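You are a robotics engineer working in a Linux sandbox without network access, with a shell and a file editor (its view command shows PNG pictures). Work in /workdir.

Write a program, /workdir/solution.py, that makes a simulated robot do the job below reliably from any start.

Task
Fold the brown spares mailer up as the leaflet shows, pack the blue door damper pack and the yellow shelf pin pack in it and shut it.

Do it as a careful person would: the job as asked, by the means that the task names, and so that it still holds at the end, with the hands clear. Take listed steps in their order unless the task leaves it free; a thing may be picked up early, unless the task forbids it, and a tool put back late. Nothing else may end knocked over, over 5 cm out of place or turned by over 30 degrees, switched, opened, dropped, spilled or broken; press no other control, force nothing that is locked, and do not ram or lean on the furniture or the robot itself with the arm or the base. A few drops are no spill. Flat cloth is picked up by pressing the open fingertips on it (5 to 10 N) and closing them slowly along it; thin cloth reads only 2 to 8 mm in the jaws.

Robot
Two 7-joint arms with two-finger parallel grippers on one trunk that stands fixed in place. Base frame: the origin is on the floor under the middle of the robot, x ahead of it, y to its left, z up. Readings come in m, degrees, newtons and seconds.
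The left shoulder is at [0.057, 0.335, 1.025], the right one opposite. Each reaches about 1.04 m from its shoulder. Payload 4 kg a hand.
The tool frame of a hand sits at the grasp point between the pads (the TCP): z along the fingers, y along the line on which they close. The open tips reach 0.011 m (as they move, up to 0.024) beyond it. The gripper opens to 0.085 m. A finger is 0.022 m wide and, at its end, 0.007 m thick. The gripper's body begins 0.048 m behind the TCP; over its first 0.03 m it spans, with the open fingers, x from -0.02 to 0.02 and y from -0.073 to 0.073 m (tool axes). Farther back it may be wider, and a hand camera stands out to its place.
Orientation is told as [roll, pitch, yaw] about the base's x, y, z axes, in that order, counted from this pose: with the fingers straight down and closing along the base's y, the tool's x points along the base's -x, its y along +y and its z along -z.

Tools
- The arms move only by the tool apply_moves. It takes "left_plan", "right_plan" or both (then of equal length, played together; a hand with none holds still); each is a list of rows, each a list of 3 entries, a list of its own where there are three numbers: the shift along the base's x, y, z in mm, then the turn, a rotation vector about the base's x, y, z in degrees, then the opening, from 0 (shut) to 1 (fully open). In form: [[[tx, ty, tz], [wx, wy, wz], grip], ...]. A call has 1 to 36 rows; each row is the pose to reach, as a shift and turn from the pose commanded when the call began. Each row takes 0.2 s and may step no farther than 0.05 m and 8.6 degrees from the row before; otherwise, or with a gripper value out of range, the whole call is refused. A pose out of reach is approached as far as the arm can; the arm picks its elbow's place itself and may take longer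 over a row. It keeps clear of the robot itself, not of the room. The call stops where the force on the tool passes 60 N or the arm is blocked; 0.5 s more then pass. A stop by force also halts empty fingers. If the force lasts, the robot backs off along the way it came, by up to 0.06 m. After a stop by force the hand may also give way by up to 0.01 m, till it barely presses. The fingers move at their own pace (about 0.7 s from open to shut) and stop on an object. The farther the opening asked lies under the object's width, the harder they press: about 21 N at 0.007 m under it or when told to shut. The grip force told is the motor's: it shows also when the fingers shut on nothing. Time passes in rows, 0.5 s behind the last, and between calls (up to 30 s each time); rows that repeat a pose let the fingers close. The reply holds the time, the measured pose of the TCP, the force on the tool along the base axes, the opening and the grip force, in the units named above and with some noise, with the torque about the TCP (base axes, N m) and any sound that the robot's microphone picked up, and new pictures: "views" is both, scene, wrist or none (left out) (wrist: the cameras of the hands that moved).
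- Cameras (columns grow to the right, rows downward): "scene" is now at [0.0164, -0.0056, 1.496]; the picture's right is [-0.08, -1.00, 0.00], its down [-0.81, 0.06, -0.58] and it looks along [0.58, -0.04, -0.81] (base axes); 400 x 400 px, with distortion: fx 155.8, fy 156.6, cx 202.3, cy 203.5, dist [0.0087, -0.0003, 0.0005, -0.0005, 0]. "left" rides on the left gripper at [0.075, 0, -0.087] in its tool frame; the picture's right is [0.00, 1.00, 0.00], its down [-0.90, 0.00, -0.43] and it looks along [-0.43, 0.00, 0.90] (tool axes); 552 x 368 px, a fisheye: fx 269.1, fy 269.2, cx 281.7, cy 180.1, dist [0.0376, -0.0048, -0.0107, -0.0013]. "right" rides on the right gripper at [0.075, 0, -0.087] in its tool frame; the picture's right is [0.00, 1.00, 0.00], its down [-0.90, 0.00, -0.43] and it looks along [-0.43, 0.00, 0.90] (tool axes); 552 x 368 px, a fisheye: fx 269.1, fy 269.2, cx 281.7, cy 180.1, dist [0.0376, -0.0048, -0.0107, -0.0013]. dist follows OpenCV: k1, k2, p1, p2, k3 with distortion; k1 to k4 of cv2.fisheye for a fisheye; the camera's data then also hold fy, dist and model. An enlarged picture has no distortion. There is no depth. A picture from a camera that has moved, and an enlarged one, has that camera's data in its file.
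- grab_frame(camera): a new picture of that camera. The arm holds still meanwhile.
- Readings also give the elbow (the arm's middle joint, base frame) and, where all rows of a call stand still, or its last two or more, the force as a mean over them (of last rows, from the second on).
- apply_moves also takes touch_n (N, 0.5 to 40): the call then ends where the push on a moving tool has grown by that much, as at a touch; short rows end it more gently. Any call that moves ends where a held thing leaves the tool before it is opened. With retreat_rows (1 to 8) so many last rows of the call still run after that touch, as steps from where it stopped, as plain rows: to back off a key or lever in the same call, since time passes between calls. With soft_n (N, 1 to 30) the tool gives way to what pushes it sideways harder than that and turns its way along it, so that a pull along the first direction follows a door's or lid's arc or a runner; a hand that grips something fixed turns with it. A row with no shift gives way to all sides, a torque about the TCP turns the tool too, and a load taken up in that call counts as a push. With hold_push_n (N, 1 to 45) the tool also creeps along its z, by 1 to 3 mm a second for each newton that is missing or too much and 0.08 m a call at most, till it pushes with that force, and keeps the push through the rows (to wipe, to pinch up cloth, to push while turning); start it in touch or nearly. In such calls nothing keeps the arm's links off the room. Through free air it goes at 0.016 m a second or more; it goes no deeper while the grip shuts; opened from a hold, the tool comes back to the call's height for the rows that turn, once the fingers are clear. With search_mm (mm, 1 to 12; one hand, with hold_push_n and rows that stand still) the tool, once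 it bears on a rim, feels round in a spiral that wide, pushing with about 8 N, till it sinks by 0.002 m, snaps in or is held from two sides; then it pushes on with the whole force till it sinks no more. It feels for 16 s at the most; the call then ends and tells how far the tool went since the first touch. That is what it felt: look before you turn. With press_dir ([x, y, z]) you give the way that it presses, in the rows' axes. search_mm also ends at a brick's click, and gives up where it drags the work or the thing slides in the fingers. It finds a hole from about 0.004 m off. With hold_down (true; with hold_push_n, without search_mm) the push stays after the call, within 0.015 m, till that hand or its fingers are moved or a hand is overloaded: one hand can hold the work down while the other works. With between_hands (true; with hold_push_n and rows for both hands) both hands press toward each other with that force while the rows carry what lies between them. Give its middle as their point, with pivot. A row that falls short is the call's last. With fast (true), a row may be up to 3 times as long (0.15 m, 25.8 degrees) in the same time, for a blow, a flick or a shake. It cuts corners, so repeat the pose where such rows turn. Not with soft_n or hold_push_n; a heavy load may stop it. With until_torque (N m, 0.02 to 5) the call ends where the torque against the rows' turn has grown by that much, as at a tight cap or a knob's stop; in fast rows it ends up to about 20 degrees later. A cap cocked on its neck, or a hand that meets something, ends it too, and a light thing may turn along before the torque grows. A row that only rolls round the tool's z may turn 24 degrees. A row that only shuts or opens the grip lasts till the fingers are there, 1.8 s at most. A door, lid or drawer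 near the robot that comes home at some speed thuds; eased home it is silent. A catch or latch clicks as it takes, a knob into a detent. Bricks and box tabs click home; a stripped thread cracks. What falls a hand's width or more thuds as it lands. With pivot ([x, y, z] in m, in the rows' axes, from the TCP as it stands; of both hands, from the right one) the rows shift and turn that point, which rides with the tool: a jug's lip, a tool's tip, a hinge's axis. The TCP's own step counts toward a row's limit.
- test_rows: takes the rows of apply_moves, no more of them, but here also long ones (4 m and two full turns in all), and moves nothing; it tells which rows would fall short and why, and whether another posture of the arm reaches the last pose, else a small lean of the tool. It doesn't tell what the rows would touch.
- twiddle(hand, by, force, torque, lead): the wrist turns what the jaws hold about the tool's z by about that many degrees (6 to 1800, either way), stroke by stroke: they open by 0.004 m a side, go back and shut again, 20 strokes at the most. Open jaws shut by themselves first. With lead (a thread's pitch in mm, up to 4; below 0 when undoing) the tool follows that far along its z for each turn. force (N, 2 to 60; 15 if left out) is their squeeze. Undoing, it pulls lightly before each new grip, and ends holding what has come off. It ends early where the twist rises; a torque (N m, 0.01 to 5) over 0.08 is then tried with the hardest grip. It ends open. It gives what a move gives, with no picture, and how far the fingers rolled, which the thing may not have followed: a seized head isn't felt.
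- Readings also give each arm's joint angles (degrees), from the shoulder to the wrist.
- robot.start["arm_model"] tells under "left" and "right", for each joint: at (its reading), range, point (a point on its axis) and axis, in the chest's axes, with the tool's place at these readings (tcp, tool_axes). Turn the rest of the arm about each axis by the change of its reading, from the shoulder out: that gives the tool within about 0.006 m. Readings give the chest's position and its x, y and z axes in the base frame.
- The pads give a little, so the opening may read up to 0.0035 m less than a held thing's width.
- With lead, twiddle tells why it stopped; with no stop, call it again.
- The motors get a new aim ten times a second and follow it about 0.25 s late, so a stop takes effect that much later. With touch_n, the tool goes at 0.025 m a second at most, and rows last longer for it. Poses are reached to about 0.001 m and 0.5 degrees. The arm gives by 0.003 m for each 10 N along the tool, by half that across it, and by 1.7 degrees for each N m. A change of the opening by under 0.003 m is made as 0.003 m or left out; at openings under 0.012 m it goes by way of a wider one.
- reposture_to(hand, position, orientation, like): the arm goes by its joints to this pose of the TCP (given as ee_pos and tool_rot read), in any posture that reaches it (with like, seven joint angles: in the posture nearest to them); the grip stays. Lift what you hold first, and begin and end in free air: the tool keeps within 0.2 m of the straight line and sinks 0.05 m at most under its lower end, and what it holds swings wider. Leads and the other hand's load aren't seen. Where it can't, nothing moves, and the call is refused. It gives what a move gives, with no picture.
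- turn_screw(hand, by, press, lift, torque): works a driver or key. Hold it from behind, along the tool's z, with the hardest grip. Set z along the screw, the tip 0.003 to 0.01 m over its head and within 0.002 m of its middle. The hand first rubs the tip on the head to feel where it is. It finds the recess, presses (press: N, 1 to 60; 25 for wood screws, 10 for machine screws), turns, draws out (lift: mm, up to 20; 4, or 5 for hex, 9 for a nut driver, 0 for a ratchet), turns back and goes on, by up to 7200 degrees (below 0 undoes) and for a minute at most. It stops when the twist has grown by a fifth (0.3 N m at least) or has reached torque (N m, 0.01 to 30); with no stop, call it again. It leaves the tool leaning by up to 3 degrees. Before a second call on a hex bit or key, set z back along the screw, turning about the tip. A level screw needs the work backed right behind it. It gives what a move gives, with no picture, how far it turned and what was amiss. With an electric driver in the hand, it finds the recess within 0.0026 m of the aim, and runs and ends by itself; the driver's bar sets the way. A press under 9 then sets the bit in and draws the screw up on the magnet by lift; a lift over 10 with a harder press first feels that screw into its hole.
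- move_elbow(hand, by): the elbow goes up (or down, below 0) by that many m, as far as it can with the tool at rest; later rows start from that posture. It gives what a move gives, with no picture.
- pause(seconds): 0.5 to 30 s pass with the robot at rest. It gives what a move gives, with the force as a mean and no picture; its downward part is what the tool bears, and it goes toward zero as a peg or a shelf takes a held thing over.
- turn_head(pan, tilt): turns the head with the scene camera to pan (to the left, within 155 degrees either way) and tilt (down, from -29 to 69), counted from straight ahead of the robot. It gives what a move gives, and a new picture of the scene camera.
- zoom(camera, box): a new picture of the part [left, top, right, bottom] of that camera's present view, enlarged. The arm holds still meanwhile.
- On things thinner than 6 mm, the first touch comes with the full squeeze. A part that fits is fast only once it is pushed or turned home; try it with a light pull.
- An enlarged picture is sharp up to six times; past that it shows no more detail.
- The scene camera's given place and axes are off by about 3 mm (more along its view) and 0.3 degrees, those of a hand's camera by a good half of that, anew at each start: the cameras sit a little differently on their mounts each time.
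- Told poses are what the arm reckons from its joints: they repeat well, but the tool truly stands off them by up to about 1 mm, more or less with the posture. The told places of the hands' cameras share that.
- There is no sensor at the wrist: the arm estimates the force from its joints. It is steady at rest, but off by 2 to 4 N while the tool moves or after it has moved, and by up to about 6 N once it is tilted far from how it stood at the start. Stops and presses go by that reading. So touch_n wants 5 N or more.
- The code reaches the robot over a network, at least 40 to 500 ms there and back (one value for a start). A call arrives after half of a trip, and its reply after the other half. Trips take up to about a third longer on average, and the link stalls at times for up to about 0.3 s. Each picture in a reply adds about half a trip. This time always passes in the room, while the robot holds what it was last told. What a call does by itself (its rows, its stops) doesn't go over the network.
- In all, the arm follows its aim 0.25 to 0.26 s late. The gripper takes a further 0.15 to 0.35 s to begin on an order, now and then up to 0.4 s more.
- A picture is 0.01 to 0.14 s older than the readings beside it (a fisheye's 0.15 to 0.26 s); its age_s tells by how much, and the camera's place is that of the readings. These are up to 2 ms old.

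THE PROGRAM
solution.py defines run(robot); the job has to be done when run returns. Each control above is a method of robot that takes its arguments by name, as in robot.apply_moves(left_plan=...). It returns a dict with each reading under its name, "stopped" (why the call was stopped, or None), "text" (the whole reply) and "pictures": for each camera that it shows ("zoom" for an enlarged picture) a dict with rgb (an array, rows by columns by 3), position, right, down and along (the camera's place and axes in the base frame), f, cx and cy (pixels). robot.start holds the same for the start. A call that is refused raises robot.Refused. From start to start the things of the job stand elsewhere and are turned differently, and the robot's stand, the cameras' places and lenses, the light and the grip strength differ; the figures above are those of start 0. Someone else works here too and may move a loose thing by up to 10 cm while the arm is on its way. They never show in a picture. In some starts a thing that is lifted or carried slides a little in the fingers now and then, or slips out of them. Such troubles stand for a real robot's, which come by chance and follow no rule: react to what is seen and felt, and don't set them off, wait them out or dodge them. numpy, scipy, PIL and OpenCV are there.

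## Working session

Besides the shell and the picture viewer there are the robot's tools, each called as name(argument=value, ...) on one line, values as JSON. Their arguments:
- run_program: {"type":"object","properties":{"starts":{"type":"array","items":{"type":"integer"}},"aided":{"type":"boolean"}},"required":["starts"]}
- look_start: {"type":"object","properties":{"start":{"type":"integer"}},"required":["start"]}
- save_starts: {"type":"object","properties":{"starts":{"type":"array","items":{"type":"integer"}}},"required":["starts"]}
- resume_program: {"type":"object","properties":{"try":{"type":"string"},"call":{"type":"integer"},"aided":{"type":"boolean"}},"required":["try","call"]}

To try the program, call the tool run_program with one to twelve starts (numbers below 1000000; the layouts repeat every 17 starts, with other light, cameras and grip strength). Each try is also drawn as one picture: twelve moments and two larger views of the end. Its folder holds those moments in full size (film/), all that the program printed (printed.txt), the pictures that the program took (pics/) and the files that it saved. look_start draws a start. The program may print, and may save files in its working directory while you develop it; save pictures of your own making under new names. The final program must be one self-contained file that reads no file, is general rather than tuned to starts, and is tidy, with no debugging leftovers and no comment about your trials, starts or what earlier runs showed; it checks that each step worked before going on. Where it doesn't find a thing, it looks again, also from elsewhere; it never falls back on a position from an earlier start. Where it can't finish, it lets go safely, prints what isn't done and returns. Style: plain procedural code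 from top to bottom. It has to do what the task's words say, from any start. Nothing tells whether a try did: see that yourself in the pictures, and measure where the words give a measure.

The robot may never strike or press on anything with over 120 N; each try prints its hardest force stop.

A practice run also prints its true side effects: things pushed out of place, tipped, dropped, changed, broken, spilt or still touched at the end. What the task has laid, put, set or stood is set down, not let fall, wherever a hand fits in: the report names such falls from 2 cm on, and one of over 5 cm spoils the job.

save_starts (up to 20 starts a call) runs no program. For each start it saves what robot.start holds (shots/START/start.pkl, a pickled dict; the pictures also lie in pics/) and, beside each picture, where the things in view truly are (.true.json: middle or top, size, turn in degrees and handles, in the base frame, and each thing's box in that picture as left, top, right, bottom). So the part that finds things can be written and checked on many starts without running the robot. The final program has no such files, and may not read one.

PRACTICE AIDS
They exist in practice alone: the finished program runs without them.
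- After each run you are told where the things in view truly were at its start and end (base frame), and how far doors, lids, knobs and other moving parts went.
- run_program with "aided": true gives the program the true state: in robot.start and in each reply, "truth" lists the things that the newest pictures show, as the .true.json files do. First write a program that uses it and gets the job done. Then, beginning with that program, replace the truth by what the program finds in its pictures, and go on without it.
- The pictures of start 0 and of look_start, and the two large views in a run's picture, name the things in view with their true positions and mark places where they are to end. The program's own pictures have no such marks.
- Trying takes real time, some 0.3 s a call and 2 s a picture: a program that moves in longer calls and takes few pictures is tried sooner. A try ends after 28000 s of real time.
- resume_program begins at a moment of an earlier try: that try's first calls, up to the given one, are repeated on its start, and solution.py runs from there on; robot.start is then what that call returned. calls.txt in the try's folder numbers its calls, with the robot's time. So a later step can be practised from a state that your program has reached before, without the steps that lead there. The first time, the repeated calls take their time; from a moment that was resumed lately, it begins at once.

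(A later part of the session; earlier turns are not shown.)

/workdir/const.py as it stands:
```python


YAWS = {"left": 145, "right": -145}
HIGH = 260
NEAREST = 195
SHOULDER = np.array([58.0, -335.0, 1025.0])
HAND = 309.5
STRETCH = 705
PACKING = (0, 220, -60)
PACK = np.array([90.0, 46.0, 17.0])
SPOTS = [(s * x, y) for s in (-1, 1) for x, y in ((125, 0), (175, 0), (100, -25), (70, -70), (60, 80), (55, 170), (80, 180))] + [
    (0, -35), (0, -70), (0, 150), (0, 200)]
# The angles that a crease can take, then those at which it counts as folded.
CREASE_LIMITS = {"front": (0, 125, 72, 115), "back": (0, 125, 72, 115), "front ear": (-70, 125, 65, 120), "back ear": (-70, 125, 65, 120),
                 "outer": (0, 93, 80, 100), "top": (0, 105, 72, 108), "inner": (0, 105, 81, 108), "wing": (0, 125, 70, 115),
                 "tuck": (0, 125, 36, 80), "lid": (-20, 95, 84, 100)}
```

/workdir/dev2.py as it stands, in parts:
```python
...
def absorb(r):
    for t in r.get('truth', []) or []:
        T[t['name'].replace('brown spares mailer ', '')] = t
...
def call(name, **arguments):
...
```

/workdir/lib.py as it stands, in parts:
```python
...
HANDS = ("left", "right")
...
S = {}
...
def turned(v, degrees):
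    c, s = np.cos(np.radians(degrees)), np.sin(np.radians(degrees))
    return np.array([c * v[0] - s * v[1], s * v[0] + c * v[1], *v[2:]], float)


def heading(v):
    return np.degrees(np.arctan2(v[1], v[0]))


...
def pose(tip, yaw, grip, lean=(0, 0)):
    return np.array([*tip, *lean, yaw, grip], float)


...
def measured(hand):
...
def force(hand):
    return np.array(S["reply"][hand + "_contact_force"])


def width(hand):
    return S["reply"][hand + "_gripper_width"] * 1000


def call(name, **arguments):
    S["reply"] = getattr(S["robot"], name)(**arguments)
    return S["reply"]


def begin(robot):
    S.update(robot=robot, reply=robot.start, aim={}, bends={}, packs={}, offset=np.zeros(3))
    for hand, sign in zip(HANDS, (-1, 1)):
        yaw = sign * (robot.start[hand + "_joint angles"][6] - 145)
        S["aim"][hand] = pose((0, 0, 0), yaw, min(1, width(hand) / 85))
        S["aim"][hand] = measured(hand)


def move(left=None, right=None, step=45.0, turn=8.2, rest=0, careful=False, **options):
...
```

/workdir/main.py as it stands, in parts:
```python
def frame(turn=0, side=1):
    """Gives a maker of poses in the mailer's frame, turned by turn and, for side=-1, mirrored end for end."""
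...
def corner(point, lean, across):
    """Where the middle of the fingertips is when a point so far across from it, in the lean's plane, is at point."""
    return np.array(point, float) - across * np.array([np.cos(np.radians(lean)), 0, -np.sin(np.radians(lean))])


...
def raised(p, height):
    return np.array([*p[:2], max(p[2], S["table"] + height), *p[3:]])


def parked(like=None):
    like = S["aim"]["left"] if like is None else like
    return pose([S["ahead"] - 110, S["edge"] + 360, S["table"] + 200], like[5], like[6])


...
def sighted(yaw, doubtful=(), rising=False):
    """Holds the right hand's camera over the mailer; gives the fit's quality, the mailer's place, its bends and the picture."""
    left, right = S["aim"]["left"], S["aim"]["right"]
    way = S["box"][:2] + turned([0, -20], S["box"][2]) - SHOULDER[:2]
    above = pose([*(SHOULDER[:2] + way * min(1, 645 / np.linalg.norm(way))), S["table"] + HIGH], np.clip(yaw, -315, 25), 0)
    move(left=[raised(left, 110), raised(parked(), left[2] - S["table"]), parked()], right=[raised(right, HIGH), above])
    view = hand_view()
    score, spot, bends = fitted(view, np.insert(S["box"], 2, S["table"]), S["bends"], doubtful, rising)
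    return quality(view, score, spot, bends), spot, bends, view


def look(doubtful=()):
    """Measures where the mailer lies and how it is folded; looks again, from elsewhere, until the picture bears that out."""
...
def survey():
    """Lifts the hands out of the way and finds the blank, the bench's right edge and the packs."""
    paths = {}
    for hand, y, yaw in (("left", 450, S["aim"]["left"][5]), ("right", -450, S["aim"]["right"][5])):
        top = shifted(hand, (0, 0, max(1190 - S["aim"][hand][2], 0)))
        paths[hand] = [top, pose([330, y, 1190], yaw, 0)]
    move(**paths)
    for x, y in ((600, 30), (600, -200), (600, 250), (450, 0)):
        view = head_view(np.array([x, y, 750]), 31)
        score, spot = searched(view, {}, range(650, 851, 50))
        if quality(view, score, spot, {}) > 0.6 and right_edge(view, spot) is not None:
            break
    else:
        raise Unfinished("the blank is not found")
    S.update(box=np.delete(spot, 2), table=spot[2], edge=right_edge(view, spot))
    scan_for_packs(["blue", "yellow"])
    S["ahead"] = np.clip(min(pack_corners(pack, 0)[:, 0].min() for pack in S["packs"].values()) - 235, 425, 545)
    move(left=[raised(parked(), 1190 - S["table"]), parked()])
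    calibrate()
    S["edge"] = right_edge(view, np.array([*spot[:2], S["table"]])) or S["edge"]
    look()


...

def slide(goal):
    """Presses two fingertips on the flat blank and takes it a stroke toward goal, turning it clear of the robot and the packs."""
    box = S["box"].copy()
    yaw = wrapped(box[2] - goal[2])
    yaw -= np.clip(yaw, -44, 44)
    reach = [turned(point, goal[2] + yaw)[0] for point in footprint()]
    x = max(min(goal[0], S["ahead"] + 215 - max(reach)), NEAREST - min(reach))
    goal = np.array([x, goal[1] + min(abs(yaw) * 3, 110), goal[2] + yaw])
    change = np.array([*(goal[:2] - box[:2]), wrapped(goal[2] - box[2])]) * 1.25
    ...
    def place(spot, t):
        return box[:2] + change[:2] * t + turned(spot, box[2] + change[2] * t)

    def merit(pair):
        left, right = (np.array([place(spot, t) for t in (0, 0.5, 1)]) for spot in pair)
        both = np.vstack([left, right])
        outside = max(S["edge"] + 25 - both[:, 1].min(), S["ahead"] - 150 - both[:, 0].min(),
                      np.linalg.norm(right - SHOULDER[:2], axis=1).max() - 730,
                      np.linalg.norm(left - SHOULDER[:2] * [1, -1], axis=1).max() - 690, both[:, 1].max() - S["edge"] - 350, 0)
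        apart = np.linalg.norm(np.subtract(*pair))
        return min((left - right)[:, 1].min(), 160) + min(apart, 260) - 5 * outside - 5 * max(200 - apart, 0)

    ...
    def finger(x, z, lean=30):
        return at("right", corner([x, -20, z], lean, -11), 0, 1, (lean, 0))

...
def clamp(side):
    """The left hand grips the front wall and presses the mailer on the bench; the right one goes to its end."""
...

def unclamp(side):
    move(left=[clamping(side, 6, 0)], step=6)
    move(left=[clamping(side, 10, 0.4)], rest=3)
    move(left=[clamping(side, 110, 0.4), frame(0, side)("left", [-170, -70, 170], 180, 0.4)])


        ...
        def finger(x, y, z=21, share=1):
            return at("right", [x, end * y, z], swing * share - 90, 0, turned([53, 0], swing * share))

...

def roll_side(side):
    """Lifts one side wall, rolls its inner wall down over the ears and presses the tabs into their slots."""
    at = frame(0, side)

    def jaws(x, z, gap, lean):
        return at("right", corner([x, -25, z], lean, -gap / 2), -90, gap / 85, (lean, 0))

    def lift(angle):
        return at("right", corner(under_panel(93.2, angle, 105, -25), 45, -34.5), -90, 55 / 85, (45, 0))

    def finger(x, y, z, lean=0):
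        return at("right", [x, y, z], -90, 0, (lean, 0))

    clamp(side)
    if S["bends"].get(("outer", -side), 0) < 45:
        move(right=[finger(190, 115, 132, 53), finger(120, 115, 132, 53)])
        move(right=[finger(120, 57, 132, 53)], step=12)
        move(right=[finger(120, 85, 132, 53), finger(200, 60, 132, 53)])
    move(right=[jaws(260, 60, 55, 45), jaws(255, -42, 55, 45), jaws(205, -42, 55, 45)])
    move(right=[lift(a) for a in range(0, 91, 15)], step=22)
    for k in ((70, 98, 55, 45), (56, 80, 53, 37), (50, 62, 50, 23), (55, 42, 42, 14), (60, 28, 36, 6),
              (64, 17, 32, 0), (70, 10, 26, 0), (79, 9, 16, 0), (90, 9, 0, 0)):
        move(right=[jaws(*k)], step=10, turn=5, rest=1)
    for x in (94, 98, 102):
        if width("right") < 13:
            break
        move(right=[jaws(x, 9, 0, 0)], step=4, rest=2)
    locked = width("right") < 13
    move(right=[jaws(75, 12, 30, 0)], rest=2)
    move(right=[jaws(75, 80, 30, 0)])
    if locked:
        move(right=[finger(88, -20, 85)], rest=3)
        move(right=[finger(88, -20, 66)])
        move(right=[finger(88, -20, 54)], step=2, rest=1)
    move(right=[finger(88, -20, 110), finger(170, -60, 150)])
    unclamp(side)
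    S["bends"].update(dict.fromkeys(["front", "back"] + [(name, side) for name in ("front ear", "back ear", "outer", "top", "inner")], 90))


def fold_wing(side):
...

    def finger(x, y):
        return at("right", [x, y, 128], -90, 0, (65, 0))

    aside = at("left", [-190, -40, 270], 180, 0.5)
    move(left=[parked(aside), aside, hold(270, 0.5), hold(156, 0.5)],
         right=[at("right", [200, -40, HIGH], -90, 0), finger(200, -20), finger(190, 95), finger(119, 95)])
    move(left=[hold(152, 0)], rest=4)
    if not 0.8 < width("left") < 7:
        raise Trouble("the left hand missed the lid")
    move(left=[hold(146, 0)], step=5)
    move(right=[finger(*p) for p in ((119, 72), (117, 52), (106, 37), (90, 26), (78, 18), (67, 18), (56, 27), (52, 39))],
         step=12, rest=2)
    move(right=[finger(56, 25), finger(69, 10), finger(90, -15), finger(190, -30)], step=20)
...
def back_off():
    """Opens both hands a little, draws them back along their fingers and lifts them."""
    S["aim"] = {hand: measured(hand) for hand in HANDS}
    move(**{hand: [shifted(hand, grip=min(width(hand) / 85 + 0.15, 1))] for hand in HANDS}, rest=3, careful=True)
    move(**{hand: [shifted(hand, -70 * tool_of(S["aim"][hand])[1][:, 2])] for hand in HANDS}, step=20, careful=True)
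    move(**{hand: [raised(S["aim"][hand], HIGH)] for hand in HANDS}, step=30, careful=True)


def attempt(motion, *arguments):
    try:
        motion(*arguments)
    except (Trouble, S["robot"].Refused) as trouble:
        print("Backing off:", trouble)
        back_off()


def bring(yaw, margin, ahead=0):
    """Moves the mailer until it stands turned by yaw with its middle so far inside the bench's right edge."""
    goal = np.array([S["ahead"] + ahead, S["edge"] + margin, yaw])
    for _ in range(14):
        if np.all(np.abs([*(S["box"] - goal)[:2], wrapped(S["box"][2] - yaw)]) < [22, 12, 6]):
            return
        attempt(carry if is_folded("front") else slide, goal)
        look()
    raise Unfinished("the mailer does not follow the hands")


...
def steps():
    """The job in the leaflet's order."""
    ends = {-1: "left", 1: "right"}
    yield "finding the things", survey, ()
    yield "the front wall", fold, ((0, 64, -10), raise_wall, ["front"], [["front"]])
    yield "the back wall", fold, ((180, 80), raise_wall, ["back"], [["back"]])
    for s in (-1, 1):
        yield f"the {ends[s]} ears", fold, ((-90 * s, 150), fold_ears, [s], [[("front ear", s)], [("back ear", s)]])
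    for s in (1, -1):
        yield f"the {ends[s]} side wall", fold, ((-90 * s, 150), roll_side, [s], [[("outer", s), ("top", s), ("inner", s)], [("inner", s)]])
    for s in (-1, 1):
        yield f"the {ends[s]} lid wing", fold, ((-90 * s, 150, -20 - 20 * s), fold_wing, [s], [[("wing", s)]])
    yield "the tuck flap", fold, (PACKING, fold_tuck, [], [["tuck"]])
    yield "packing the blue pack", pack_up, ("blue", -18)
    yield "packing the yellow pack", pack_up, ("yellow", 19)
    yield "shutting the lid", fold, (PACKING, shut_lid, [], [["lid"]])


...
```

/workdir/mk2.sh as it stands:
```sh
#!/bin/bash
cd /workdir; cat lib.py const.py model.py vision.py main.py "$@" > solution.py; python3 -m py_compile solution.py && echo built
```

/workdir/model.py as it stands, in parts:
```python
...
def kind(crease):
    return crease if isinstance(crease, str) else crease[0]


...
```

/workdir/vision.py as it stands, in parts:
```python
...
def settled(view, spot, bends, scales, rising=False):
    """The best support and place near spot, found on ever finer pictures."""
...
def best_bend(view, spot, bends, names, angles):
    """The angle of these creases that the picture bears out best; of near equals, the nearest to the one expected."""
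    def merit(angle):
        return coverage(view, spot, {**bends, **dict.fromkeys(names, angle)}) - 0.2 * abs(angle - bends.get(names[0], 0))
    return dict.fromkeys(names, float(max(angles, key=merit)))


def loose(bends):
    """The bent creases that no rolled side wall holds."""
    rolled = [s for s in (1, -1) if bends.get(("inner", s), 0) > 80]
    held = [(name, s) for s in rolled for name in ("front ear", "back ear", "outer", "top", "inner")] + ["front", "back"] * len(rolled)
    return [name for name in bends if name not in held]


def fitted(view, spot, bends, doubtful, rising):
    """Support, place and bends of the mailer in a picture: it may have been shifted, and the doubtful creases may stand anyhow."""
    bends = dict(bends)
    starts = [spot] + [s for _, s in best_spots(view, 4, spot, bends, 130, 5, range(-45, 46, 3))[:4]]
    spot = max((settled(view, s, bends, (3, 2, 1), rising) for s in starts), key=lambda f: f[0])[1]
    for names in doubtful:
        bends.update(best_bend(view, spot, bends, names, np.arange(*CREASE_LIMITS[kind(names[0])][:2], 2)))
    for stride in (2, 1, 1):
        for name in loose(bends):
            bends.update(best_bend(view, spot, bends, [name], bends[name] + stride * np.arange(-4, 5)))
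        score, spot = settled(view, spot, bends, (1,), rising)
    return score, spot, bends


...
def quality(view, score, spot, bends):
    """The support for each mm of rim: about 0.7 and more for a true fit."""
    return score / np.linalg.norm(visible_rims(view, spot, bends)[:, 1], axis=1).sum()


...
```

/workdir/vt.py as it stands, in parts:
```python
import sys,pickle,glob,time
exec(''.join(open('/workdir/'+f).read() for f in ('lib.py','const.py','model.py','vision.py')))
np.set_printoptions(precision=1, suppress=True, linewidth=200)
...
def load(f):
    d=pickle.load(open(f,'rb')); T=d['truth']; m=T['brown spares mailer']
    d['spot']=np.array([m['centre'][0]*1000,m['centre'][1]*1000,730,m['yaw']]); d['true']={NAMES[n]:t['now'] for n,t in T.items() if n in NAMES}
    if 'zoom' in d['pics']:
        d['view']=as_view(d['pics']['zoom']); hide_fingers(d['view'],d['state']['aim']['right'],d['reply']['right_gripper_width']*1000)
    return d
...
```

View /workdir/pics/s.png

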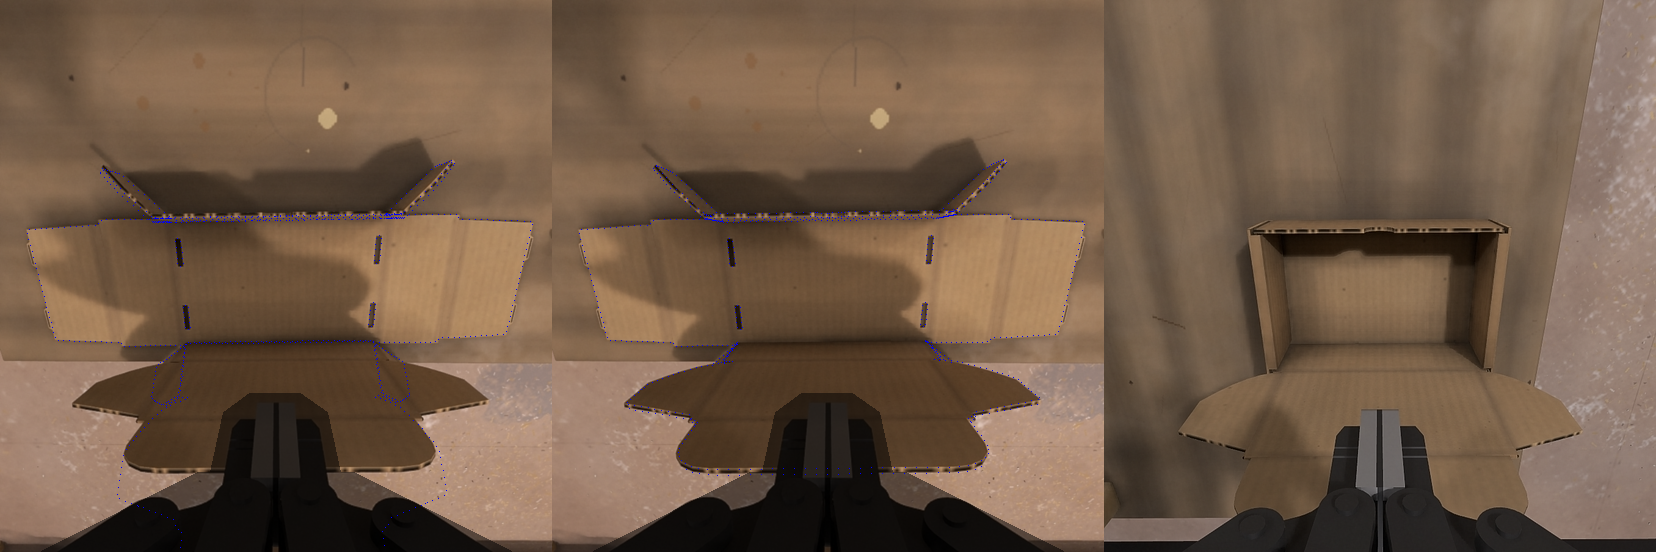

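```bash
cd /workdir
cat > e21.py <<'E'

def run(robot):
    absorb(robot.start); begin(robot)
    S.update(box=np.array([533.,-150,-90]), table=729.9, edge=-303, ahead=534)
    S['aim']['right'][5] = -90 - 90 - 180 + 360 if False else S['aim']['right'][5]
    at = frame(0, 1)
    def jaws(x, z, gap, lean):
        return at("right", corner([x, -25, z], lean, -gap / 2), -90, gap / 85, (lean, 0))
    def leaning(y, z, gap, lean):
        return at("right", [91, y, z], -90, gap / 85, (0, -lean))
    print(S['aim']['right'], jaws(90, 9, 0, 0))
    S['aim']['right'] = jaws(90, 9, 0, 0)
    move(right=[leaning(-25, 12, 14, 0)], rest=2)
    move(right=[leaning(-5, 18, 14, 14)], step=10, turn=5)
    move(right=[leaning(25, 28, 14, 38)], step=10, turn=5)
    move(right=[leaning(25, 28, 0, 38)], rest=3)
    for z in range(24, 0, -3):
        move(right=[leaning(25, z, 0, 38)], step=2, rest=1)
        if force('right')[2] > 42: break
    move(right=[leaning(25, 26, 0, 38)], step=4)
    move(right=[leaning(25, 28, 30, 38)], rest=3)
    move(right=[leaning(-25, 85, 30, 38)], step=15)
    call('zoom', camera='right', box=[100, 0, 468, 368])
E
./mk2.sh dev2.py e21.py; sed -n 150,157p runs/033_start20/calls.txt | cut -c1-150
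```

```text
built
150 427.0 s apply_moves
151 428.8 s apply_moves
152 429.9 s apply_moves
153 431.4 s apply_moves
154 432.9 s apply_moves
155 434.4 s apply_moves
156 435.6 s apply_moves
157 436.8 s apply_moves
```

resume_program(try="033_start20", call=155, aided=true)

```text
start 20: the program ran to its end; ended at 456 s after 16 calls; force stops 0; side effects: spares box is still touched; spares box front is still touched; picture: runs/034_start20/film.png
truly, at the start (base frame, m): brown spares mailer middle [0.582, -0.048, 0.731], turned -16.0 degrees; blue door damper pack middle [0.83, 0.078, 0.738], turned -4.0 degrees; brown spares mailer inside top [0.583, -0.044, 0.733], turned -16.0 degrees; yellow shelf pin pack middle [0.82, -0.178, 0.738], turned 151.0 degrees; mailer leaflet middle [0.55, 0.233, 0.987], turned 0.0 degrees; brown spares mailer left lid wing middle [0.528, 0.145, 0.731], turned to 0.0 degrees (shut 90.0, open 0.0); brown spares mailer left back ear middle [0.494, 0.064, 0.731], turned to 0.0 degrees (shut 90.0, open 0.0); brown spares mailer front wall middle [0.559, -0.131, 0.731], turned to 0.0 degrees (shut 90.0, open 0.0); brown spares mailer left inner wall middle [0.401, 0.003, 0.731], turned to 0.0 degrees (shut 90.0, open 0.0); brown spares mailer left wall top middle [0.432, -0.006, 0.731], turned to 0.0 degrees (shut 90.0, open 0.0); brown spares mailer left front ear middle [0.449, -0.099, 0.731], turned to -0.0 degrees (shut 90.0, open 0.0); brown spares mailer left outer wall middle [0.464, -0.015, 0.731], turned to -0.0 degrees (shut 90.0, open 0.0); brown spares mailer lid middle [0.628, 0.116, 0.731], turned to -0.0 degrees (shut 90.0, open 0.0); brown spares mailer back wall middle [0.605, 0.035, 0.731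], turned to -0.0 degrees (shut 90.0, open 0.0); brown spares mailer right front ear middle [0.67, -0.16, 0.731], turned to -0.0 degrees (shut 90.0, open 0.0); brown spares mailer tuck flap middle [0.65, 0.194, 0.731], turned to -0.0 degrees (shut 90.0, open 0.0)
truly, at the end (base frame, m): brown spares mailer middle [0.537, -0.153, 0.732], turned -90.0 degrees; blue door damper pack middle [0.83, 0.078, 0.738], turned -4.0 degrees; brown spares mailer inside top [0.541, -0.153, 0.733], turned -90.0 degrees; brown spares mailer left front ear middle [0.505, -0.061, 0.76], turned to 84.7 degrees (shut 90.0, open 0.0); brown spares mailer front wall middle [0.48, -0.153, 0.761], turned to 89.5 degrees (shut 90.0, open 0.0); brown spares mailer right wall top middle [0.537, -0.243, 0.792], turned to 71.1 degrees (shut 90.0, open 0.0); brown spares mailer right front ear middle [0.505, -0.243, 0.76], turned to 89.5 degrees (shut 90.0, open 0.0); brown spares mailer right inner wall middle [0.537, -0.24, 0.764], turned to 107.8 degrees (shut 90.0, open 0.0); brown spares mailer right outer wall middle [0.537, -0.247, 0.761], turned to 89.8 degrees (shut 90.0, open 0.0); brown spares mailer left outer wall middle [0.537, -0.03, 0.732], turned to 0.8 degrees (shut 90.0, open 0.0); brown spares mailer left back ear middle [0.568, -0.064, 0.759], turned to 92.1 degrees (shut 90.0, open 0.0); brown spares mailer right back ear middle [0.568, -0.243, 0.759], turned to 89.5 degrees (shut 90.0, open 0.0); brown spares mailer right lid wing middle [0.597, -0.257, 0.846], turned to 0.9 degrees (shut 90.0, open 0.0); brown spares mailer left wall top middle [0.537, 0.003, 0.732], turned to -0.3 degrees (shut 90.0, open 0.0); brown spares mailer back wall middle [0.593, -0.153, 0.761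], turned to 91.1 degrees (shut 90.0, open 0.0); brown spares mailer lid middle [0.597, -0.153, 0.845], turned to -5.7 degrees (shut 90.0, open 0.0)
truly, parts that move: brown spares mailer left lid wing turns from 90 (shut) to 0 (open) degrees: 0 at the start, 0 to 0.1 on the way, 0 at the end; brown spares mailer left back ear turns from 90 (shut) to 0 (open) degrees: 0 at the start, -78.8 to 171.4 on the way, 92.1 at the end; brown spares mailer front wall turns from 90 (shut) to 0 (open) degrees: 0 at the start, 0 to 163.2 on the way, 89.5 at the end; brown spares mailer left inner wall turns from 90 (shut) to 0 (open) degrees: 0 at the start, 0 to 0.4 on the way, 0.3 at the end; brown spares mailer left wall top turns from 90 (shut) to 0 (open) degrees: 0 at the start, -0.4 to 0 on the way, -0.3 at the end; brown spares mailer left front ear turns from 90 (shut) to 0 (open) degrees: -0 at the start, -78.8 to 162.9 on the way, 84.7 at the end; brown spares mailer left outer wall turns from 90 (shut) to 0 (open) degrees: -0 at the start, -0 to 1.6 on the way, 0.8 at the end; brown spares mailer lid turns from 90 (shut) to 0 (open) degrees: -0 at the start, -19.1 to 0.6 on the way, -5.7 at the end
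[ 508.1 -243.3  738.8    0.     0.5   -0.4    0.1] [ 508.  -240.   738.9    0.     0.     0.     0. ]
```

```bash
cd /workdir; sed 's/hardest press of base, trunk or arm so far: [0-9]* N stops so far: [0-9]*//' runs/034_start20/log.txt | cut -c1-200; ls runs/034_start20 runs/034_start20/pics | head -30
```

```text
1 436 _run_module_as_main r[91 -25 12] F[-1 0 -1] w15 BW=91 FW=90 LBE=92 LFE=85 RBE=90 RFE=90 RIW=106 RLW=1 ROW=90 RWT=68 M=([536,-153,732],-90,0) b=([830,78,738],-4,0) y=([823,-181,738],155,0) 
2 437 _run_module_as_main r[92 -5 18] F[0 -3 1] w14 RIW=107 RWT=67 M=([537,-153,732],-90,0) 
3 439 _run_module_as_main r[91 25 28] F[0 -4 1] w15 RWT=66 
4 441 _run_module_as_main r[93 25 29] F[3 0 1] w10 RIW=113 RWT=67 
5 442 _run_module_as_main r[94 25 28] F[4 -2 9] w9 M=([537,-153,731],-90,0) 
6 443 _run_module_as_main r[93 25 28] F[4 -4 15] w9  
7 444 _run_module_as_main r[93 26 28] F[5 -6 20] w9  
8 446 _run_module_as_main r[93 26 28] F[6 -8 25] w9 RIW=112 RWT=68 
9 447 _run_module_as_main r[93 26 25] F[6 -7 26] w10 RIW=111 RWT=69 
10 448 _run_module_as_main r[94 27 23] F[6 -5 27] w10 RIW=110 RWT=70 
11 449 _run_module_as_main r[94 27 20] F[5 -5 26] w10 RIW=109 RWT=71 
12 450 _run_module_as_main r[93 28 17] F[6 -3 28] w10 RIW=108 RWT=72 
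13 452 _run_module_as_main r[93 26 24] F[5 1 -1] w10 FW=91 LOW=2 RWT=73 M=([537,-153,736],-90,2) 
14 454 _run_module_as_main r[91 26 27] F[2 -1 1] w30 FW=90 LOW=1 RWT=71 M=([537,-153,732],-90,0) 
15 456 _run_module_as_main r[91 -25 85] F[2 1 -1] w30  
16 zoom _run_module_as_main 
runs/034_start20:
calls.txt
film
film.png
joints.txt
log.txt
pics
printed.txt
solution.py

runs/034_start20/pics:
209_zoom.json
209_zoom.png
```

```bash
cd /workdir && sed -i "s|extra = ' '.join(l for l in r\['text'\].split('\\\\n') if not l.startswith((|extra = ' '.join(l for l in r['text'].split('\\\\n') if not l.startswith(('hardest', 'stops so', |" dev2.py && grep -c "'hardest'" dev2.py; cat > e21.py <<'E'

def run(robot):
    absorb(robot.start); begin(robot)
    S.update(box=np.array([533.,-150,-90]), table=729.9, edge=-303, ahead=534)
    at = frame(0, 1)
    def leaning(y, z, gap, lean):
        return at("right", [92, y, z], -90, gap / 85, (0, -lean))
    S['aim']['right'] = at("right", [90, -25, 9], -90, 0)
    for k in range(2):
        move(right=[leaning(-25, 9, 14, 0)], rest=2)
        move(right=[leaning(-25, 32, 14, 0)], step=12)
        move(right=[leaning(-25, 32, 0, 0)], rest=4)
        for z in (18, 10, 2, -6):
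            move(right=[leaning(-25, z, 0, 0)], step=3)
        move(right=[leaning(-25, 7, 0, 0)], step=6)
    move(right=[leaning(-25, 12, 14, 0)], rest=2)
    move(right=[leaning(-5, 18, 14, 14), leaning(30, 28, 14, 45)], step=10, turn=5)
    for z in range(24, 0, -3):
        move(right=[leaning(30, z, 14, 45)], step=2, rest=1)
        if force('right')[2] > 30: break
    move(right=[leaning(30, 28, 30, 45)], rest=3)
    move(right=[leaning(-25, 85, 30, 45)], step=15)
E
./mk2.sh dev2.py e21.py
```

```text
1
built
```

resume_program(try="033_start20", call=155, aided=true)

```text
start 20: the program ran to its end; ended at 473 s after 27 calls; force stops 0; side effects: spares box is still touched; spares box front is still touched; picture: runs/035_start20/film.png
truly, at the start (base frame, m): brown spares mailer middle [0.582, -0.048, 0.731], turned -16.0 degrees; blue door damper pack middle [0.83, 0.078, 0.738], turned -4.0 degrees; brown spares mailer inside top [0.583, -0.044, 0.733], turned -16.0 degrees; yellow shelf pin pack middle [0.82, -0.178, 0.738], turned 151.0 degrees; mailer leaflet middle [0.55, 0.233, 0.987], turned 0.0 degrees; brown spares mailer left lid wing middle [0.528, 0.145, 0.731], turned to 0.0 degrees (shut 90.0, open 0.0); brown spares mailer left back ear middle [0.494, 0.064, 0.731], turned to 0.0 degrees (shut 90.0, open 0.0); brown spares mailer front wall middle [0.559, -0.131, 0.731], turned to 0.0 degrees (shut 90.0, open 0.0); brown spares mailer left inner wall middle [0.401, 0.003, 0.731], turned to 0.0 degrees (shut 90.0, open 0.0); brown spares mailer left wall top middle [0.432, -0.006, 0.731], turned to 0.0 degrees (shut 90.0, open 0.0); brown spares mailer left front ear middle [0.449, -0.099, 0.731], turned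 to -0.0 degrees (shut 90.0, open 0.0); brown spares mailer left outer wall middle [0.464, -0.015, 0.731], turned to -0.0 degrees (shut 90.0, open 0.0); brown spares mailer lid middle [0.628, 0.116, 0.731], turned to -0.0 degrees (shut 90.0, open 0.0); brown spares mailer back wall middle [0.605, 0.035, 0.731], turned to -0.0 degrees (shut 90.0, open 0.0); brown spares mailer right front ear middle [0.67, -0.16, 0.731], turned to -0.0 degrees (shut 90.0, open 0.0); brown spares mailer tuck flap middle [0.65, 0.194, 0.731], turned to -0.0 degrees (shut 90.0, open 0.0)
truly, at the end (base frame, m): brown spares mailer middle [0.536, -0.155, 0.732], turned -91.0 degrees; brown spares mailer left front ear middle [0.505, -0.062, 0.76], turned to 84.7 degrees (shut 90.0, open 0.0); brown spares mailer front wall middle [0.479, -0.154, 0.761], turned to 89.8 degrees (shut 90.0, open 0.0); brown spares mailer right inner wall middle [0.534, -0.256, 0.793], turned to 68.2 degrees (shut 90.0, open 0.0); brown spares mailer right front ear middle [0.503, -0.245, 0.76], turned to 89.2 degrees (shut 90.0, open 0.0); brown spares mailer right wall top middle [0.534, -0.284, 0.781], turned to 42.4 degrees (shut 90.0, open 0.0); brown spares mailer right outer wall middle [0.534, -0.267, 0.755], turned to 51.9 degrees (shut 90.0, open 0.0); brown spares mailer left outer wall middle [0.537, -0.032, 0.732], turned to 0.4 degrees (shut 90.0, open 0.0); brown spares mailer left back ear middle [0.568, -0.066, 0.759], turned to 92.1 degrees (shut 90.0, open 0.0); brown spares mailer right lid wing middle [0.594, -0.259, 0.846], turned to 0.9 degrees (shut 90.0, open 0.0); brown spares mailer left wall top middle [0.538, 0.001, 0.732], turned to -0.3 degrees (shut 90.0, open 0.0); brown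 spares mailer back wall middle [0.592, -0.156, 0.761], turned to 91.2 degrees (shut 90.0, open 0.0); brown spares mailer lid middle [0.596, -0.156, 0.845], turned to -5.9 degrees (shut 90.0, open 0.0); brown spares mailer left inner wall middle [0.538, 0.033, 0.732], turned to 0.3 degrees (shut 90.0, open 0.0); brown spares mailer left lid wing middle [0.597, -0.052, 0.846], turned to 0.0 degrees (shut 90.0, open 0.0); brown spares mailer tuck flap middle [0.602, -0.156, 0.926], turned to 1.1 degrees (shut 90.0, open 0.0)
truly, parts that move: brown spares mailer left lid wing turns from 90 (shut) to 0 (open) degrees: 0 at the start, 0 to 0 on the way, 0 at the end; brown spares mailer left back ear turns from 90 (shut) to 0 (open) degrees: 0 at the start, 0 to 92.1 on the way, 92.1 at the end; brown spares mailer front wall turns from 90 (shut) to 0 (open) degrees: 0 at the start, 0 to 89.9 on the way, 89.8 at the end; brown spares mailer left inner wall turns from 90 (shut) to 0 (open) degrees: 0 at the start, 0 to 0.3 on the way, 0.3 at the end; brown spares mailer left wall top turns from 90 (shut) to 0 (open) degrees: 0 at the start, -0.3 to 0 on the way, -0.3 at the end; brown spares mailer left front ear turns from 90 (shut) to 0 (open) degrees: -0 at the start, -0 to 84.7 on the way, 84.7 at the end; brown spares mailer left outer wall turns from 90 (shut) to 0 (open) degrees: -0 at the start, -0 to 0.4 on the way, 0.4 at the end; brown spares mailer lid turns from 90 (shut) to 0 (open) degrees: -0 at the start, -5.9 to -0 on the way, -5.9 at the end
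```

```bash
cd /workdir; sed 's/_run_module_as_main//' runs/035_start20/log.txt | cut -c1-160
```

```text
1 436  r[92 -25 9] F[-2 -1 -1] w14 BW=91 FW=90 LBE=92 LFE=85 lid=-5 RFE=90 RIW=106 ROW=90 RWT=69 TF=1 M=([536,-153,732],-90,0) 
2 437  r[92 -25 32] F[-2 0 -2] w15 lid=-6 ROW=89 RWT=64 M=([536,-154,732],-90,0) 
3 439  r[94 -25 32] F[2 1 -1] w9 RIW=114 ROW=90 RWT=66 
4 441  r[94 -24 30] F[5 -5 26] w9 M=([536,-154,731],-90,0) 
5 442  r[94 -23 23] F[6 -2 26] w9 RIW=112 RWT=68 
6 443  r[94 -22 15] F[3 -3 28] w9 RIW=111 RWT=69 
7 445  r[94 -22 7] F[5 -2 27] w9 RIW=110 RWT=71 
8 446  r[94 -22 7] F[2 2 1] w9 RIW=109 M=([536,-154,732],-91,0) 
9 448  r[93 -25 9] F[-1 2 0] w14 RIW=108 RWT=67 
10 449  r[93 -26 32] F[-1 0 -2] w15 RWT=62 
11 451  r[94 -25 32] F[3 2 0] w9 RIW=116 RWT=64 M=([536,-154,732],-90,0) 
12 452  r[94 -25 31] F[6 -5 25] w9 RIW=115 M=([536,-154,731],-90,0) 
13 453  r[94 -24 23] F[6 -4 28] w9 RIW=114 RWT=66 
14 455  r[94 -23 16] F[6 -2 28] w9 RIW=113 RWT=67 
15 456  r[94 -22 7] F[6 0 28] w9 RIW=111 RWT=69 
16 457  r[95 -23 7] F[3 6 2] w9 M=([536,-154,732],-91,0) 
17 458  r[93 -25 12] F[-1 0 0] w14 RIW=109 RWT=66 M=([535,-154,732],-91,0) 
18 461  r[93 29 28] F[0 0 0] w15 RIW=110 RWT=63 M=([536,-154,732],-90,0) 
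19 462  r[93 30 24] F[0 0 3] w14 RIW=109 RWT=64 
20 463  r[93 30 22] F[-1 1 5] w14 RWT=65 M=([536,-154,731],-90,0) 
21 464  r[93 30 21] F[0 0 8] w14 RIW=104 RWT=70 
22 466  r[93 29 21] F[1 -1 14] w15 RIW=103 RWT=71 
23 467  r[93 29 20] F[2 -1 18] w15  
24 468  r[93 29 20] F[2 -2 25] w15  
25 469  r[93 29 20] F[3 -3 31] w15 RIW=102 RWT=72 
26 471  r[92 31 27] F[1 0 0] w30 RFE=89 RIW=101 ROW=89 RWT=62 M=([536,-154,732],-90,0) 
27 473  r[92 -23 85] F[1 2 0] w30 RIW=68 ROW=52 RWT=42 M=([536,-155,732],-91,0) 
```

```bash
cd /workdir && cat > lf.py <<'E'
import re,sys,pickle,numpy as np,glob
for run in sys.argv[1:]:
    d=pickle.load(open(sorted(glob.glob(f'runs/{run}/look*.pkl'))[0],'rb')); t=d['truth'].get('mailer leaflet')
    ly=t['centre'][1]*1000 if t else None
    if ly is None:
        ly=pickle.load(open(sorted(glob.glob(f'runs/{run}/look*.pkl'))[-1],'rb'))['state']['edge']+534
    names={l.split()[0]:l.split()[2] for l in open(f'runs/{run}/log.txt')}
    out=[]
    for l in open(f'runs/{run}/joints.txt'):
        v=[np.array(x.split(),float) for x in re.findall(r'\[([^\]]*)\]',l)]
        s=np.array([57,335,1025.]); e=v[1]; best=1e9
        for x in np.arange(329,760,10):
            p=np.array([x,ly+78,1128.]); u=np.clip((p-s)@(e-s)/((e-s)@(e-s)),0,1); best=min(best,np.linalg.norm(p-s-u*(e-s)))
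        out.append((round(best),l.split()[0],names[l.split()[0]]))
    seen={}
    for g,n,w in sorted(out): seen.setdefault(w.split('/')[0]+w.split('/')[-1][:5],(g,n))
    print(run,round(ly),list(seen.items())[:6])
E
python3 lf.py 033_start18 033_start19 033_start20 033_start41 031_start17
```

```text
033_start18 334 [('bringslide', (132, '17')), ('bringlook', (167, '51')), ('bringcarry', (168, '46')), ('looklook', (169, '44')), ('raise_wallraise', (169, '53')), ('surveysurve', (179, '6'))]
033_start19 286 [('bringslide', (147, '50')), ('looklook', (160, '87')), ('bringlook', (161, '76')), ('raise_wallraise', (161, '78')), ('bringcarry', (162, '71')), ('roll_sideclamp', (166, '167'))]
033_start20 233 [('bringslide', (81, '35')), ('bringback_', (83, '30')), ('fold_earsclamp', (150, '102')), ('fold_earsfold_', (150, '105')), ('fold_earsuncla', (150, '111')), ('surveysurve', (152, '6'))]
033_start41 434 [('raise_wallraise', (189, '61')), ('bringlook', (193, '59')), ('looklook', (194, '52')), ('bringcarry', (194, '54')), ('bringslide', (211, '26')), ('roll_sideclamp', (218, '201'))]
031_start17 235 [('lay_outslide', (153, '25')), ('fold_earsclamp', (165, '76')), ('fold_earsfold_', (165, '79')), ('fold_earsuncla', (165, '85')), ('roll_sideclamp', (167, '153')), ('roll_sideroll_', (167, '156'))]
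```

```bash
cd /workdir && python3 - <<'E'
import re
m=open('main.py').read()
def rep(a,b,cnt=1):
    global m
    assert m.count(a)>=1,a
    m=m.replace(a,b) if cnt==0 else m.replace(a,b,cnt)
rep('''def slide(goal):''','''def leaflet_gap(place):
    """How far the left upper arm passes from the leaflet's near top corner while the fingers stand upright at this place."""
    way = place - LEFT_SHOULDER[:2]
    reach = np.linalg.norm(way)
    rise = np.arccos(min((UPPER_ARM ** 2 + reach ** 2 - FOREARM ** 2) / (2 * UPPER_ARM * reach), 1))
    return np.linalg.norm(np.cross([330, S["edge"] + 608, S["table"] + 398] - LEFT_SHOULDER, turned([np.cos(rise), 0, np.sin(rise)], heading(way))))


def slide(goal):''')
rep('''np.linalg.norm(left - SHOULDER[:2] * [1, -1], axis=1).max() - 690, both[:, 1].max() - S["edge"] - 350, 0)''',
    '''np.linalg.norm(left - LEFT_SHOULDER[:2], axis=1).max() - 690, both[:, 1].max() - S["edge"] - 350,
                      4 * (125 - min(map(leaflet_gap, left))), 0)''')
# roll
rep('''    """Lifts one side wall, rolls its inner wall down over the ears and presses the tabs into their slots."""''',
    '''    """Lifts one side wall, rolls its inner wall down over the ears and, pinching it there, presses its tabs home with the palm."""''')
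rep('''    def finger(x, y, z, lean=0):
        return at("right", [x, y, z], -90, 0, (lean, 0))

    clamp(side)
    if S["bends"].get(("outer", -side), 0) < 45:
        move(right=[finger(190, 115, 132, 53), finger(120, 115, 132, 53)])
        move(right=[finger(120, 57, 132, 53)], step=12)
        move(right=[finger(120, 85, 132, 53), finger(200, 60, 132, 53)])
''','''    def finger(x, y):
        return at("right", [x, y, 132], -90, 0, (53, 0))

    def astride(y, z, gap, lean):
        return at("right", [x_wall, y, z], -90, gap / 85, (0, -lean))

    clamp(side)
    if S["bends"].get(("outer", -side), 0) < 45:
        move(right=[finger(190, 115), finger(120, 115)])
        move(right=[finger(120, 57)], step=12)
        move(right=[finger(120, 85), finger(200, 60)])
''')
a=m.index('    locked = width("right") < 13'); b=m.index('    unclamp(side)',a)
m=m[:a]+'''    pinched = width("right") < 13
    if pinched:
        x_wall = side * turned(measured("right")[:2] - S["box"][:2], -S["box"][2])[0]
        move(right=[astride(-25, 12, 14, 0)], rest=2)
        move(right=[astride(-5, 18, 14, 14), astride(30, 24, 14, 42)], step=10, turn=5)
        move(right=[astride(30, 24, 0, 42)], rest=3)
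        for z in range(6, -16, -3):
            move(right=[astride(30, z, 0, 42)], step=2, rest=1)
            if force("right")[2] > 47 or heard("click"):
                break
        move(right=[astride(30, 16, 0, 42)], step=5)
        move(right=[astride(30, 18, 30, 42)], rest=3)
        move(right=[astride(-25, 85, 30, 42), astride(-70, 140, 30, 0)], step=25)
    else:
        move(right=[jaws(75, 12, 30, 0)], rest=2)
        move(right=[jaws(75, 80, 30, 0)])
'''+m[b:]
rep('''for name in ("front ear", "back ear", "outer", "top", "inner")], 90))
''','''for name in ("front ear", "back ear", "outer", "top", "inner")], 90))
    return pinched
''')
rep('''    move(**{hand: [raised(S["aim"][hand], HIGH)] for hand in HANDS}, step=30, careful=True)''',
'''    paths = {}
    for hand, shoulder in zip(HANDS, (LEFT_SHOULDER, SHOULDER)):
        paths[hand] = [raised(S["aim"][hand], HIGH)]
        paths[hand][0][:2] = within(S["aim"][hand][:2], shoulder, 600)
    move(**paths, step=30, careful=True)''')
rep('''def parked(like=None):''','''def within(place, shoulder, reach):
    way = place - shoulder[:2]
    return shoulder[:2] + way * min(1, reach / np.linalg.norm(way))


def parked(like=None):''')
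rep('''    way = S["box"][:2] + turned([0, -20], S["box"][2]) - SHOULDER[:2]
    above = pose([*(SHOULDER[:2] + way * min(1, 645 / np.linalg.norm(way))), S["table"] + HIGH], np.clip(yaw, -315, 25), 0)
''','''    above = pose([*within(S["box"][:2] + turned([0, -20], S["box"][2]), SHOULDER, 645), S["table"] + HIGH], np.clip(yaw, -315, 25), 0)
''')
rep('''    try:
        motion(*arguments)
''','''    try:
        return motion(*arguments)
''')
rep('''def bring(yaw, margin, ahead=0):
    """Moves the mailer until it stands turned by yaw with its middle so far inside the bench's right edge."""
    goal = np.array([S["ahead"] + ahead, S["edge"] + margin, yaw])
''','''def bring(yaw, margin, span=(445, 545)):
    """Moves the mailer until it stands turned by yaw, so far inside the bench's right edge and as far ahead in span as the packs allow."""
    goal = np.array([np.interp(S["ahead"], (445, 545), span), S["edge"] + margin, yaw])
''')
rep('''        attempt(motion, *arguments)
        look(creases)
        if all(''','''        failed = attempt(motion, *arguments) is False
        look(creases)
        if not failed and all(''')
rep('(0, 64, -10)','(0, 64, (435, 535))')
rep('''((-90 * s, 150), roll_side, [s], [[("outer", s), ("top", s), ("inner", s)], [("inner", s)]])''','''((-90 * s, 150, (445, 505)), roll_side, [s], [[("outer", s), ("top", s), ("inner", s)]])''')
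rep('(-90 * s, 150), fold_ears','(-90 * s, 150, (445, 505)), fold_ears')
rep('(-90 * s, 150, -20 - 20 * s)','(-90 * s, 150, (445, 505))')
open('main.py','w').write(m)
c=open('const.py').read()
c=c.replace('HAND = 309.5\n','LEFT_SHOULDER = SHOULDER * [1, -1, 1]\nUPPER_ARM, FOREARM, HAND = 421, 314, 309.5\n').replace('PACKING = (0, 220, -60)','PACKING = (0, 220, (385, 485))')
open('const.py','w').write(c)
l=open('lib.py').read()
l=l.replace('''def call(name''','''def heard(sound):
    return sound in S["reply"]["text"]


def call(name''')
open('lib.py','w').write(l)
v=open('vision.py').read()
a=v.index('    for names in doubtful:'); b=v.index('    return score, spot, bends')
v=v[:a]+'''    for stride, scanned in ((2, ()), (1, ()), (2, doubtful), (1, ())):
        for names in scanned:
            bends.update(best_bend(view, spot, bends, names, [bends.get(names[0], 0), *np.arange(*CREASE_LIMITS[kind(names[0])][:2], 2)]))
        for name in loose(bends):
            bends.update(best_bend(view, spot, bends, [name], bends[name] + stride * np.arange(-4, 5)))
        score, spot = settled(view, spot, bends, (1,), rising)
'''+v[b:]
open('vision.py','w').write(v)
E
cat > vt3.py <<'E'
exec(open('/workdir/vt.py').read())
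def nm(k): return k if isinstance(k,str) else ''.join(w[0] for w in k[0].split())+'%+d'%k[1]
for arg in sys.argv[1:]:
    run,n,dbt=arg.split(':'); d=load(f'/workdir/runs/{run}/look{n}.pkl'); st=d['state']; v=d['view']; v['place']+=st['offset']@v['axes']; t=time.time()
    dbt=eval(dbt); sc,sp,b=fitted(v,np.insert(st['box'],2,st['table']),st['bends'],dbt,False)
    print(run,n,'q%.2f'%quality(v,sc,sp,b),(sp-d['spot'])[:2],' '.join(f"{nm(k)}={b[k]:.0f}/{d['true'][k]:.0f}" for k in b if abs(b[k]-d['true'][k])>4 or any(k in g for g in dbt)),round(time.time()-t))
E
R='[[("outer",S_),("top",S_),("inner",S_)]]'; python3 vt3.py '033_start20:13:[["back"]]' "033_start20:19:${R//S_/1}" "033_start18:17:${R//S_/-1}" "033_start41:19:${R//S_/-1}" "033_start19:22:${R//S_/-1}" '033_start18:10:[["back"]]'; grep -c . runs/033_start18/log.txt; grep -n "heard" runs/033_start18/log.txt | cut -c1-200
```

```text
033_start20 13 q0.98 [-0.5 -0.4] back=99/96 be-1=-35/-40 lid=-4/0 5
033_start20 19 q1.03 [0.7 0.2] be+1=80/87 o+1=50/50 t+1=50/42 i+1=50/59 5
033_start18 17 q0.87 [0.1 0.4] o-1=90/90 t-1=90/84 i-1=90/95 4
033_start41 19 q0.83 [ 0.6 -1.6] o-1=90/90 t-1=90/88 i-1=90/91 4
033_start19 22 q0.85 [-0.3  0.7] o-1=90/90 t-1=90/92 i-1=90/87 4
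033_start18 10 q1.00 [ 0.  -1.2] back=97/96 5
222
131:131 359 roll_side r[87 -20 61] F[2 -1 16] w0 RIW=90 RWT=90 M=([546,-41,731],-90,0) heard: click, click
163:163 422 roll_side r[-87 -19 62] F[1 3 16] w0 LIW=95 LWT=84 M=([547,-43,731],90,0) heard: click, click
```

```bash
cd /workdir && python3 - <<'E'
m=open('main.py').read()
a=m.index('    if pinched:\n'); b=m.index('    else:\n        move(right=[jaws(75, 12, 30, 0)]')
m=m[:a]+'    if pinched:\n        press_home(side)\n'+m[b:]
m=m.replace('''    def astride(y, z, gap, lean):
        return at("right", [x_wall, y, z], -90, gap / 85, (0, -lean))

''','')
m=m.replace('''def roll_side(side):
    """Lifts one side wall, rolls its inner wall down over the ears and, pinching it there, presses its tabs home with the palm."""''','''def press_home(side):
    """Leans the hand along the side wall that it pinches and presses the tabs into their slots with the palm."""
    x = side * turned(measured("right")[:2] - S["box"][:2], -S["box"][2])[0]

    def astride(y, z, gap, lean=42):
        return frame(0, side)("right", [x, y, z], -90, gap / 85, (0, -lean))

    move(right=[astride(-25, 12, 14, 0)], rest=2)
    move(right=[astride(-5, 18, 14, 14), astride(30, 24, 14)], step=10, turn=5)
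    move(right=[astride(30, 24, 0)], rest=3)
    for z in range(6, -16, -3):
        move(right=[astride(30, z, 0)], step=2, rest=1)
        if force("right")[2] > 47 or "click" in S["reply"]["text"]:
            break
    move(right=[astride(30, 16, 0)], step=5)
    move(right=[astride(30, 18, 30)], rest=3)
    move(right=[astride(-25, 85, 30), astride(-70, 140, 30, 0)], step=25)


def roll_side(side):
    """Lifts one side wall and rolls its inner wall down over the ears; tells whether the jaws closed on all three layers."""''')
open('main.py','w').write(m)
l=open('lib.py').read()
l=l.replace('''def heard(sound):
    return sound in S["reply"]["text"]


''','')
open('lib.py','w').write(l)
E
./mk2.sh dev2.py dev3.py; sed -n '/^def press_home/,/^def fold_wing/p' main.py | tail -32
```

```text
built
    def lift(angle):
        return at("right", corner(under_panel(93.2, angle, 105, -25), 45, -34.5), -90, 55 / 85, (45, 0))

    def finger(x, y):
        return at("right", [x, y, 132], -90, 0, (53, 0))

    clamp(side)
    if S["bends"].get(("outer", -side), 0) < 45:
        move(right=[finger(190, 115), finger(120, 115)])
        move(right=[finger(120, 57)], step=12)
        move(right=[finger(120, 85), finger(200, 60)])
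    move(right=[jaws(260, 60, 55, 45), jaws(255, -42, 55, 45), jaws(205, -42, 55, 45)])
    move(right=[lift(a) for a in range(0, 91, 15)], step=22)
    for k in ((70, 98, 55, 45), (56, 80, 53, 37), (50, 62, 50, 23), (55, 42, 42, 14), (60, 28, 36, 6),
              (64, 17, 32, 0), (70, 10, 26, 0), (79, 9, 16, 0), (90, 9, 0, 0)):
        move(right=[jaws(*k)], step=10, turn=5, rest=1)
    for x in (94, 98, 102):
        if width("right") < 13:
            break
        move(right=[jaws(x, 9, 0, 0)], step=4, rest=2)
    pinched = width("right") < 13
    if pinched:
        press_home(side)
    else:
        move(right=[jaws(75, 12, 30, 0)], rest=2)
        move(right=[jaws(75, 80, 30, 0)])
    unclamp(side)
    S["bends"].update(dict.fromkeys(["front", "back"] + [(name, side) for name in ("front ear", "back ear", "outer", "top", "inner")], 90))
    return pinched


def fold_wing(side):
```

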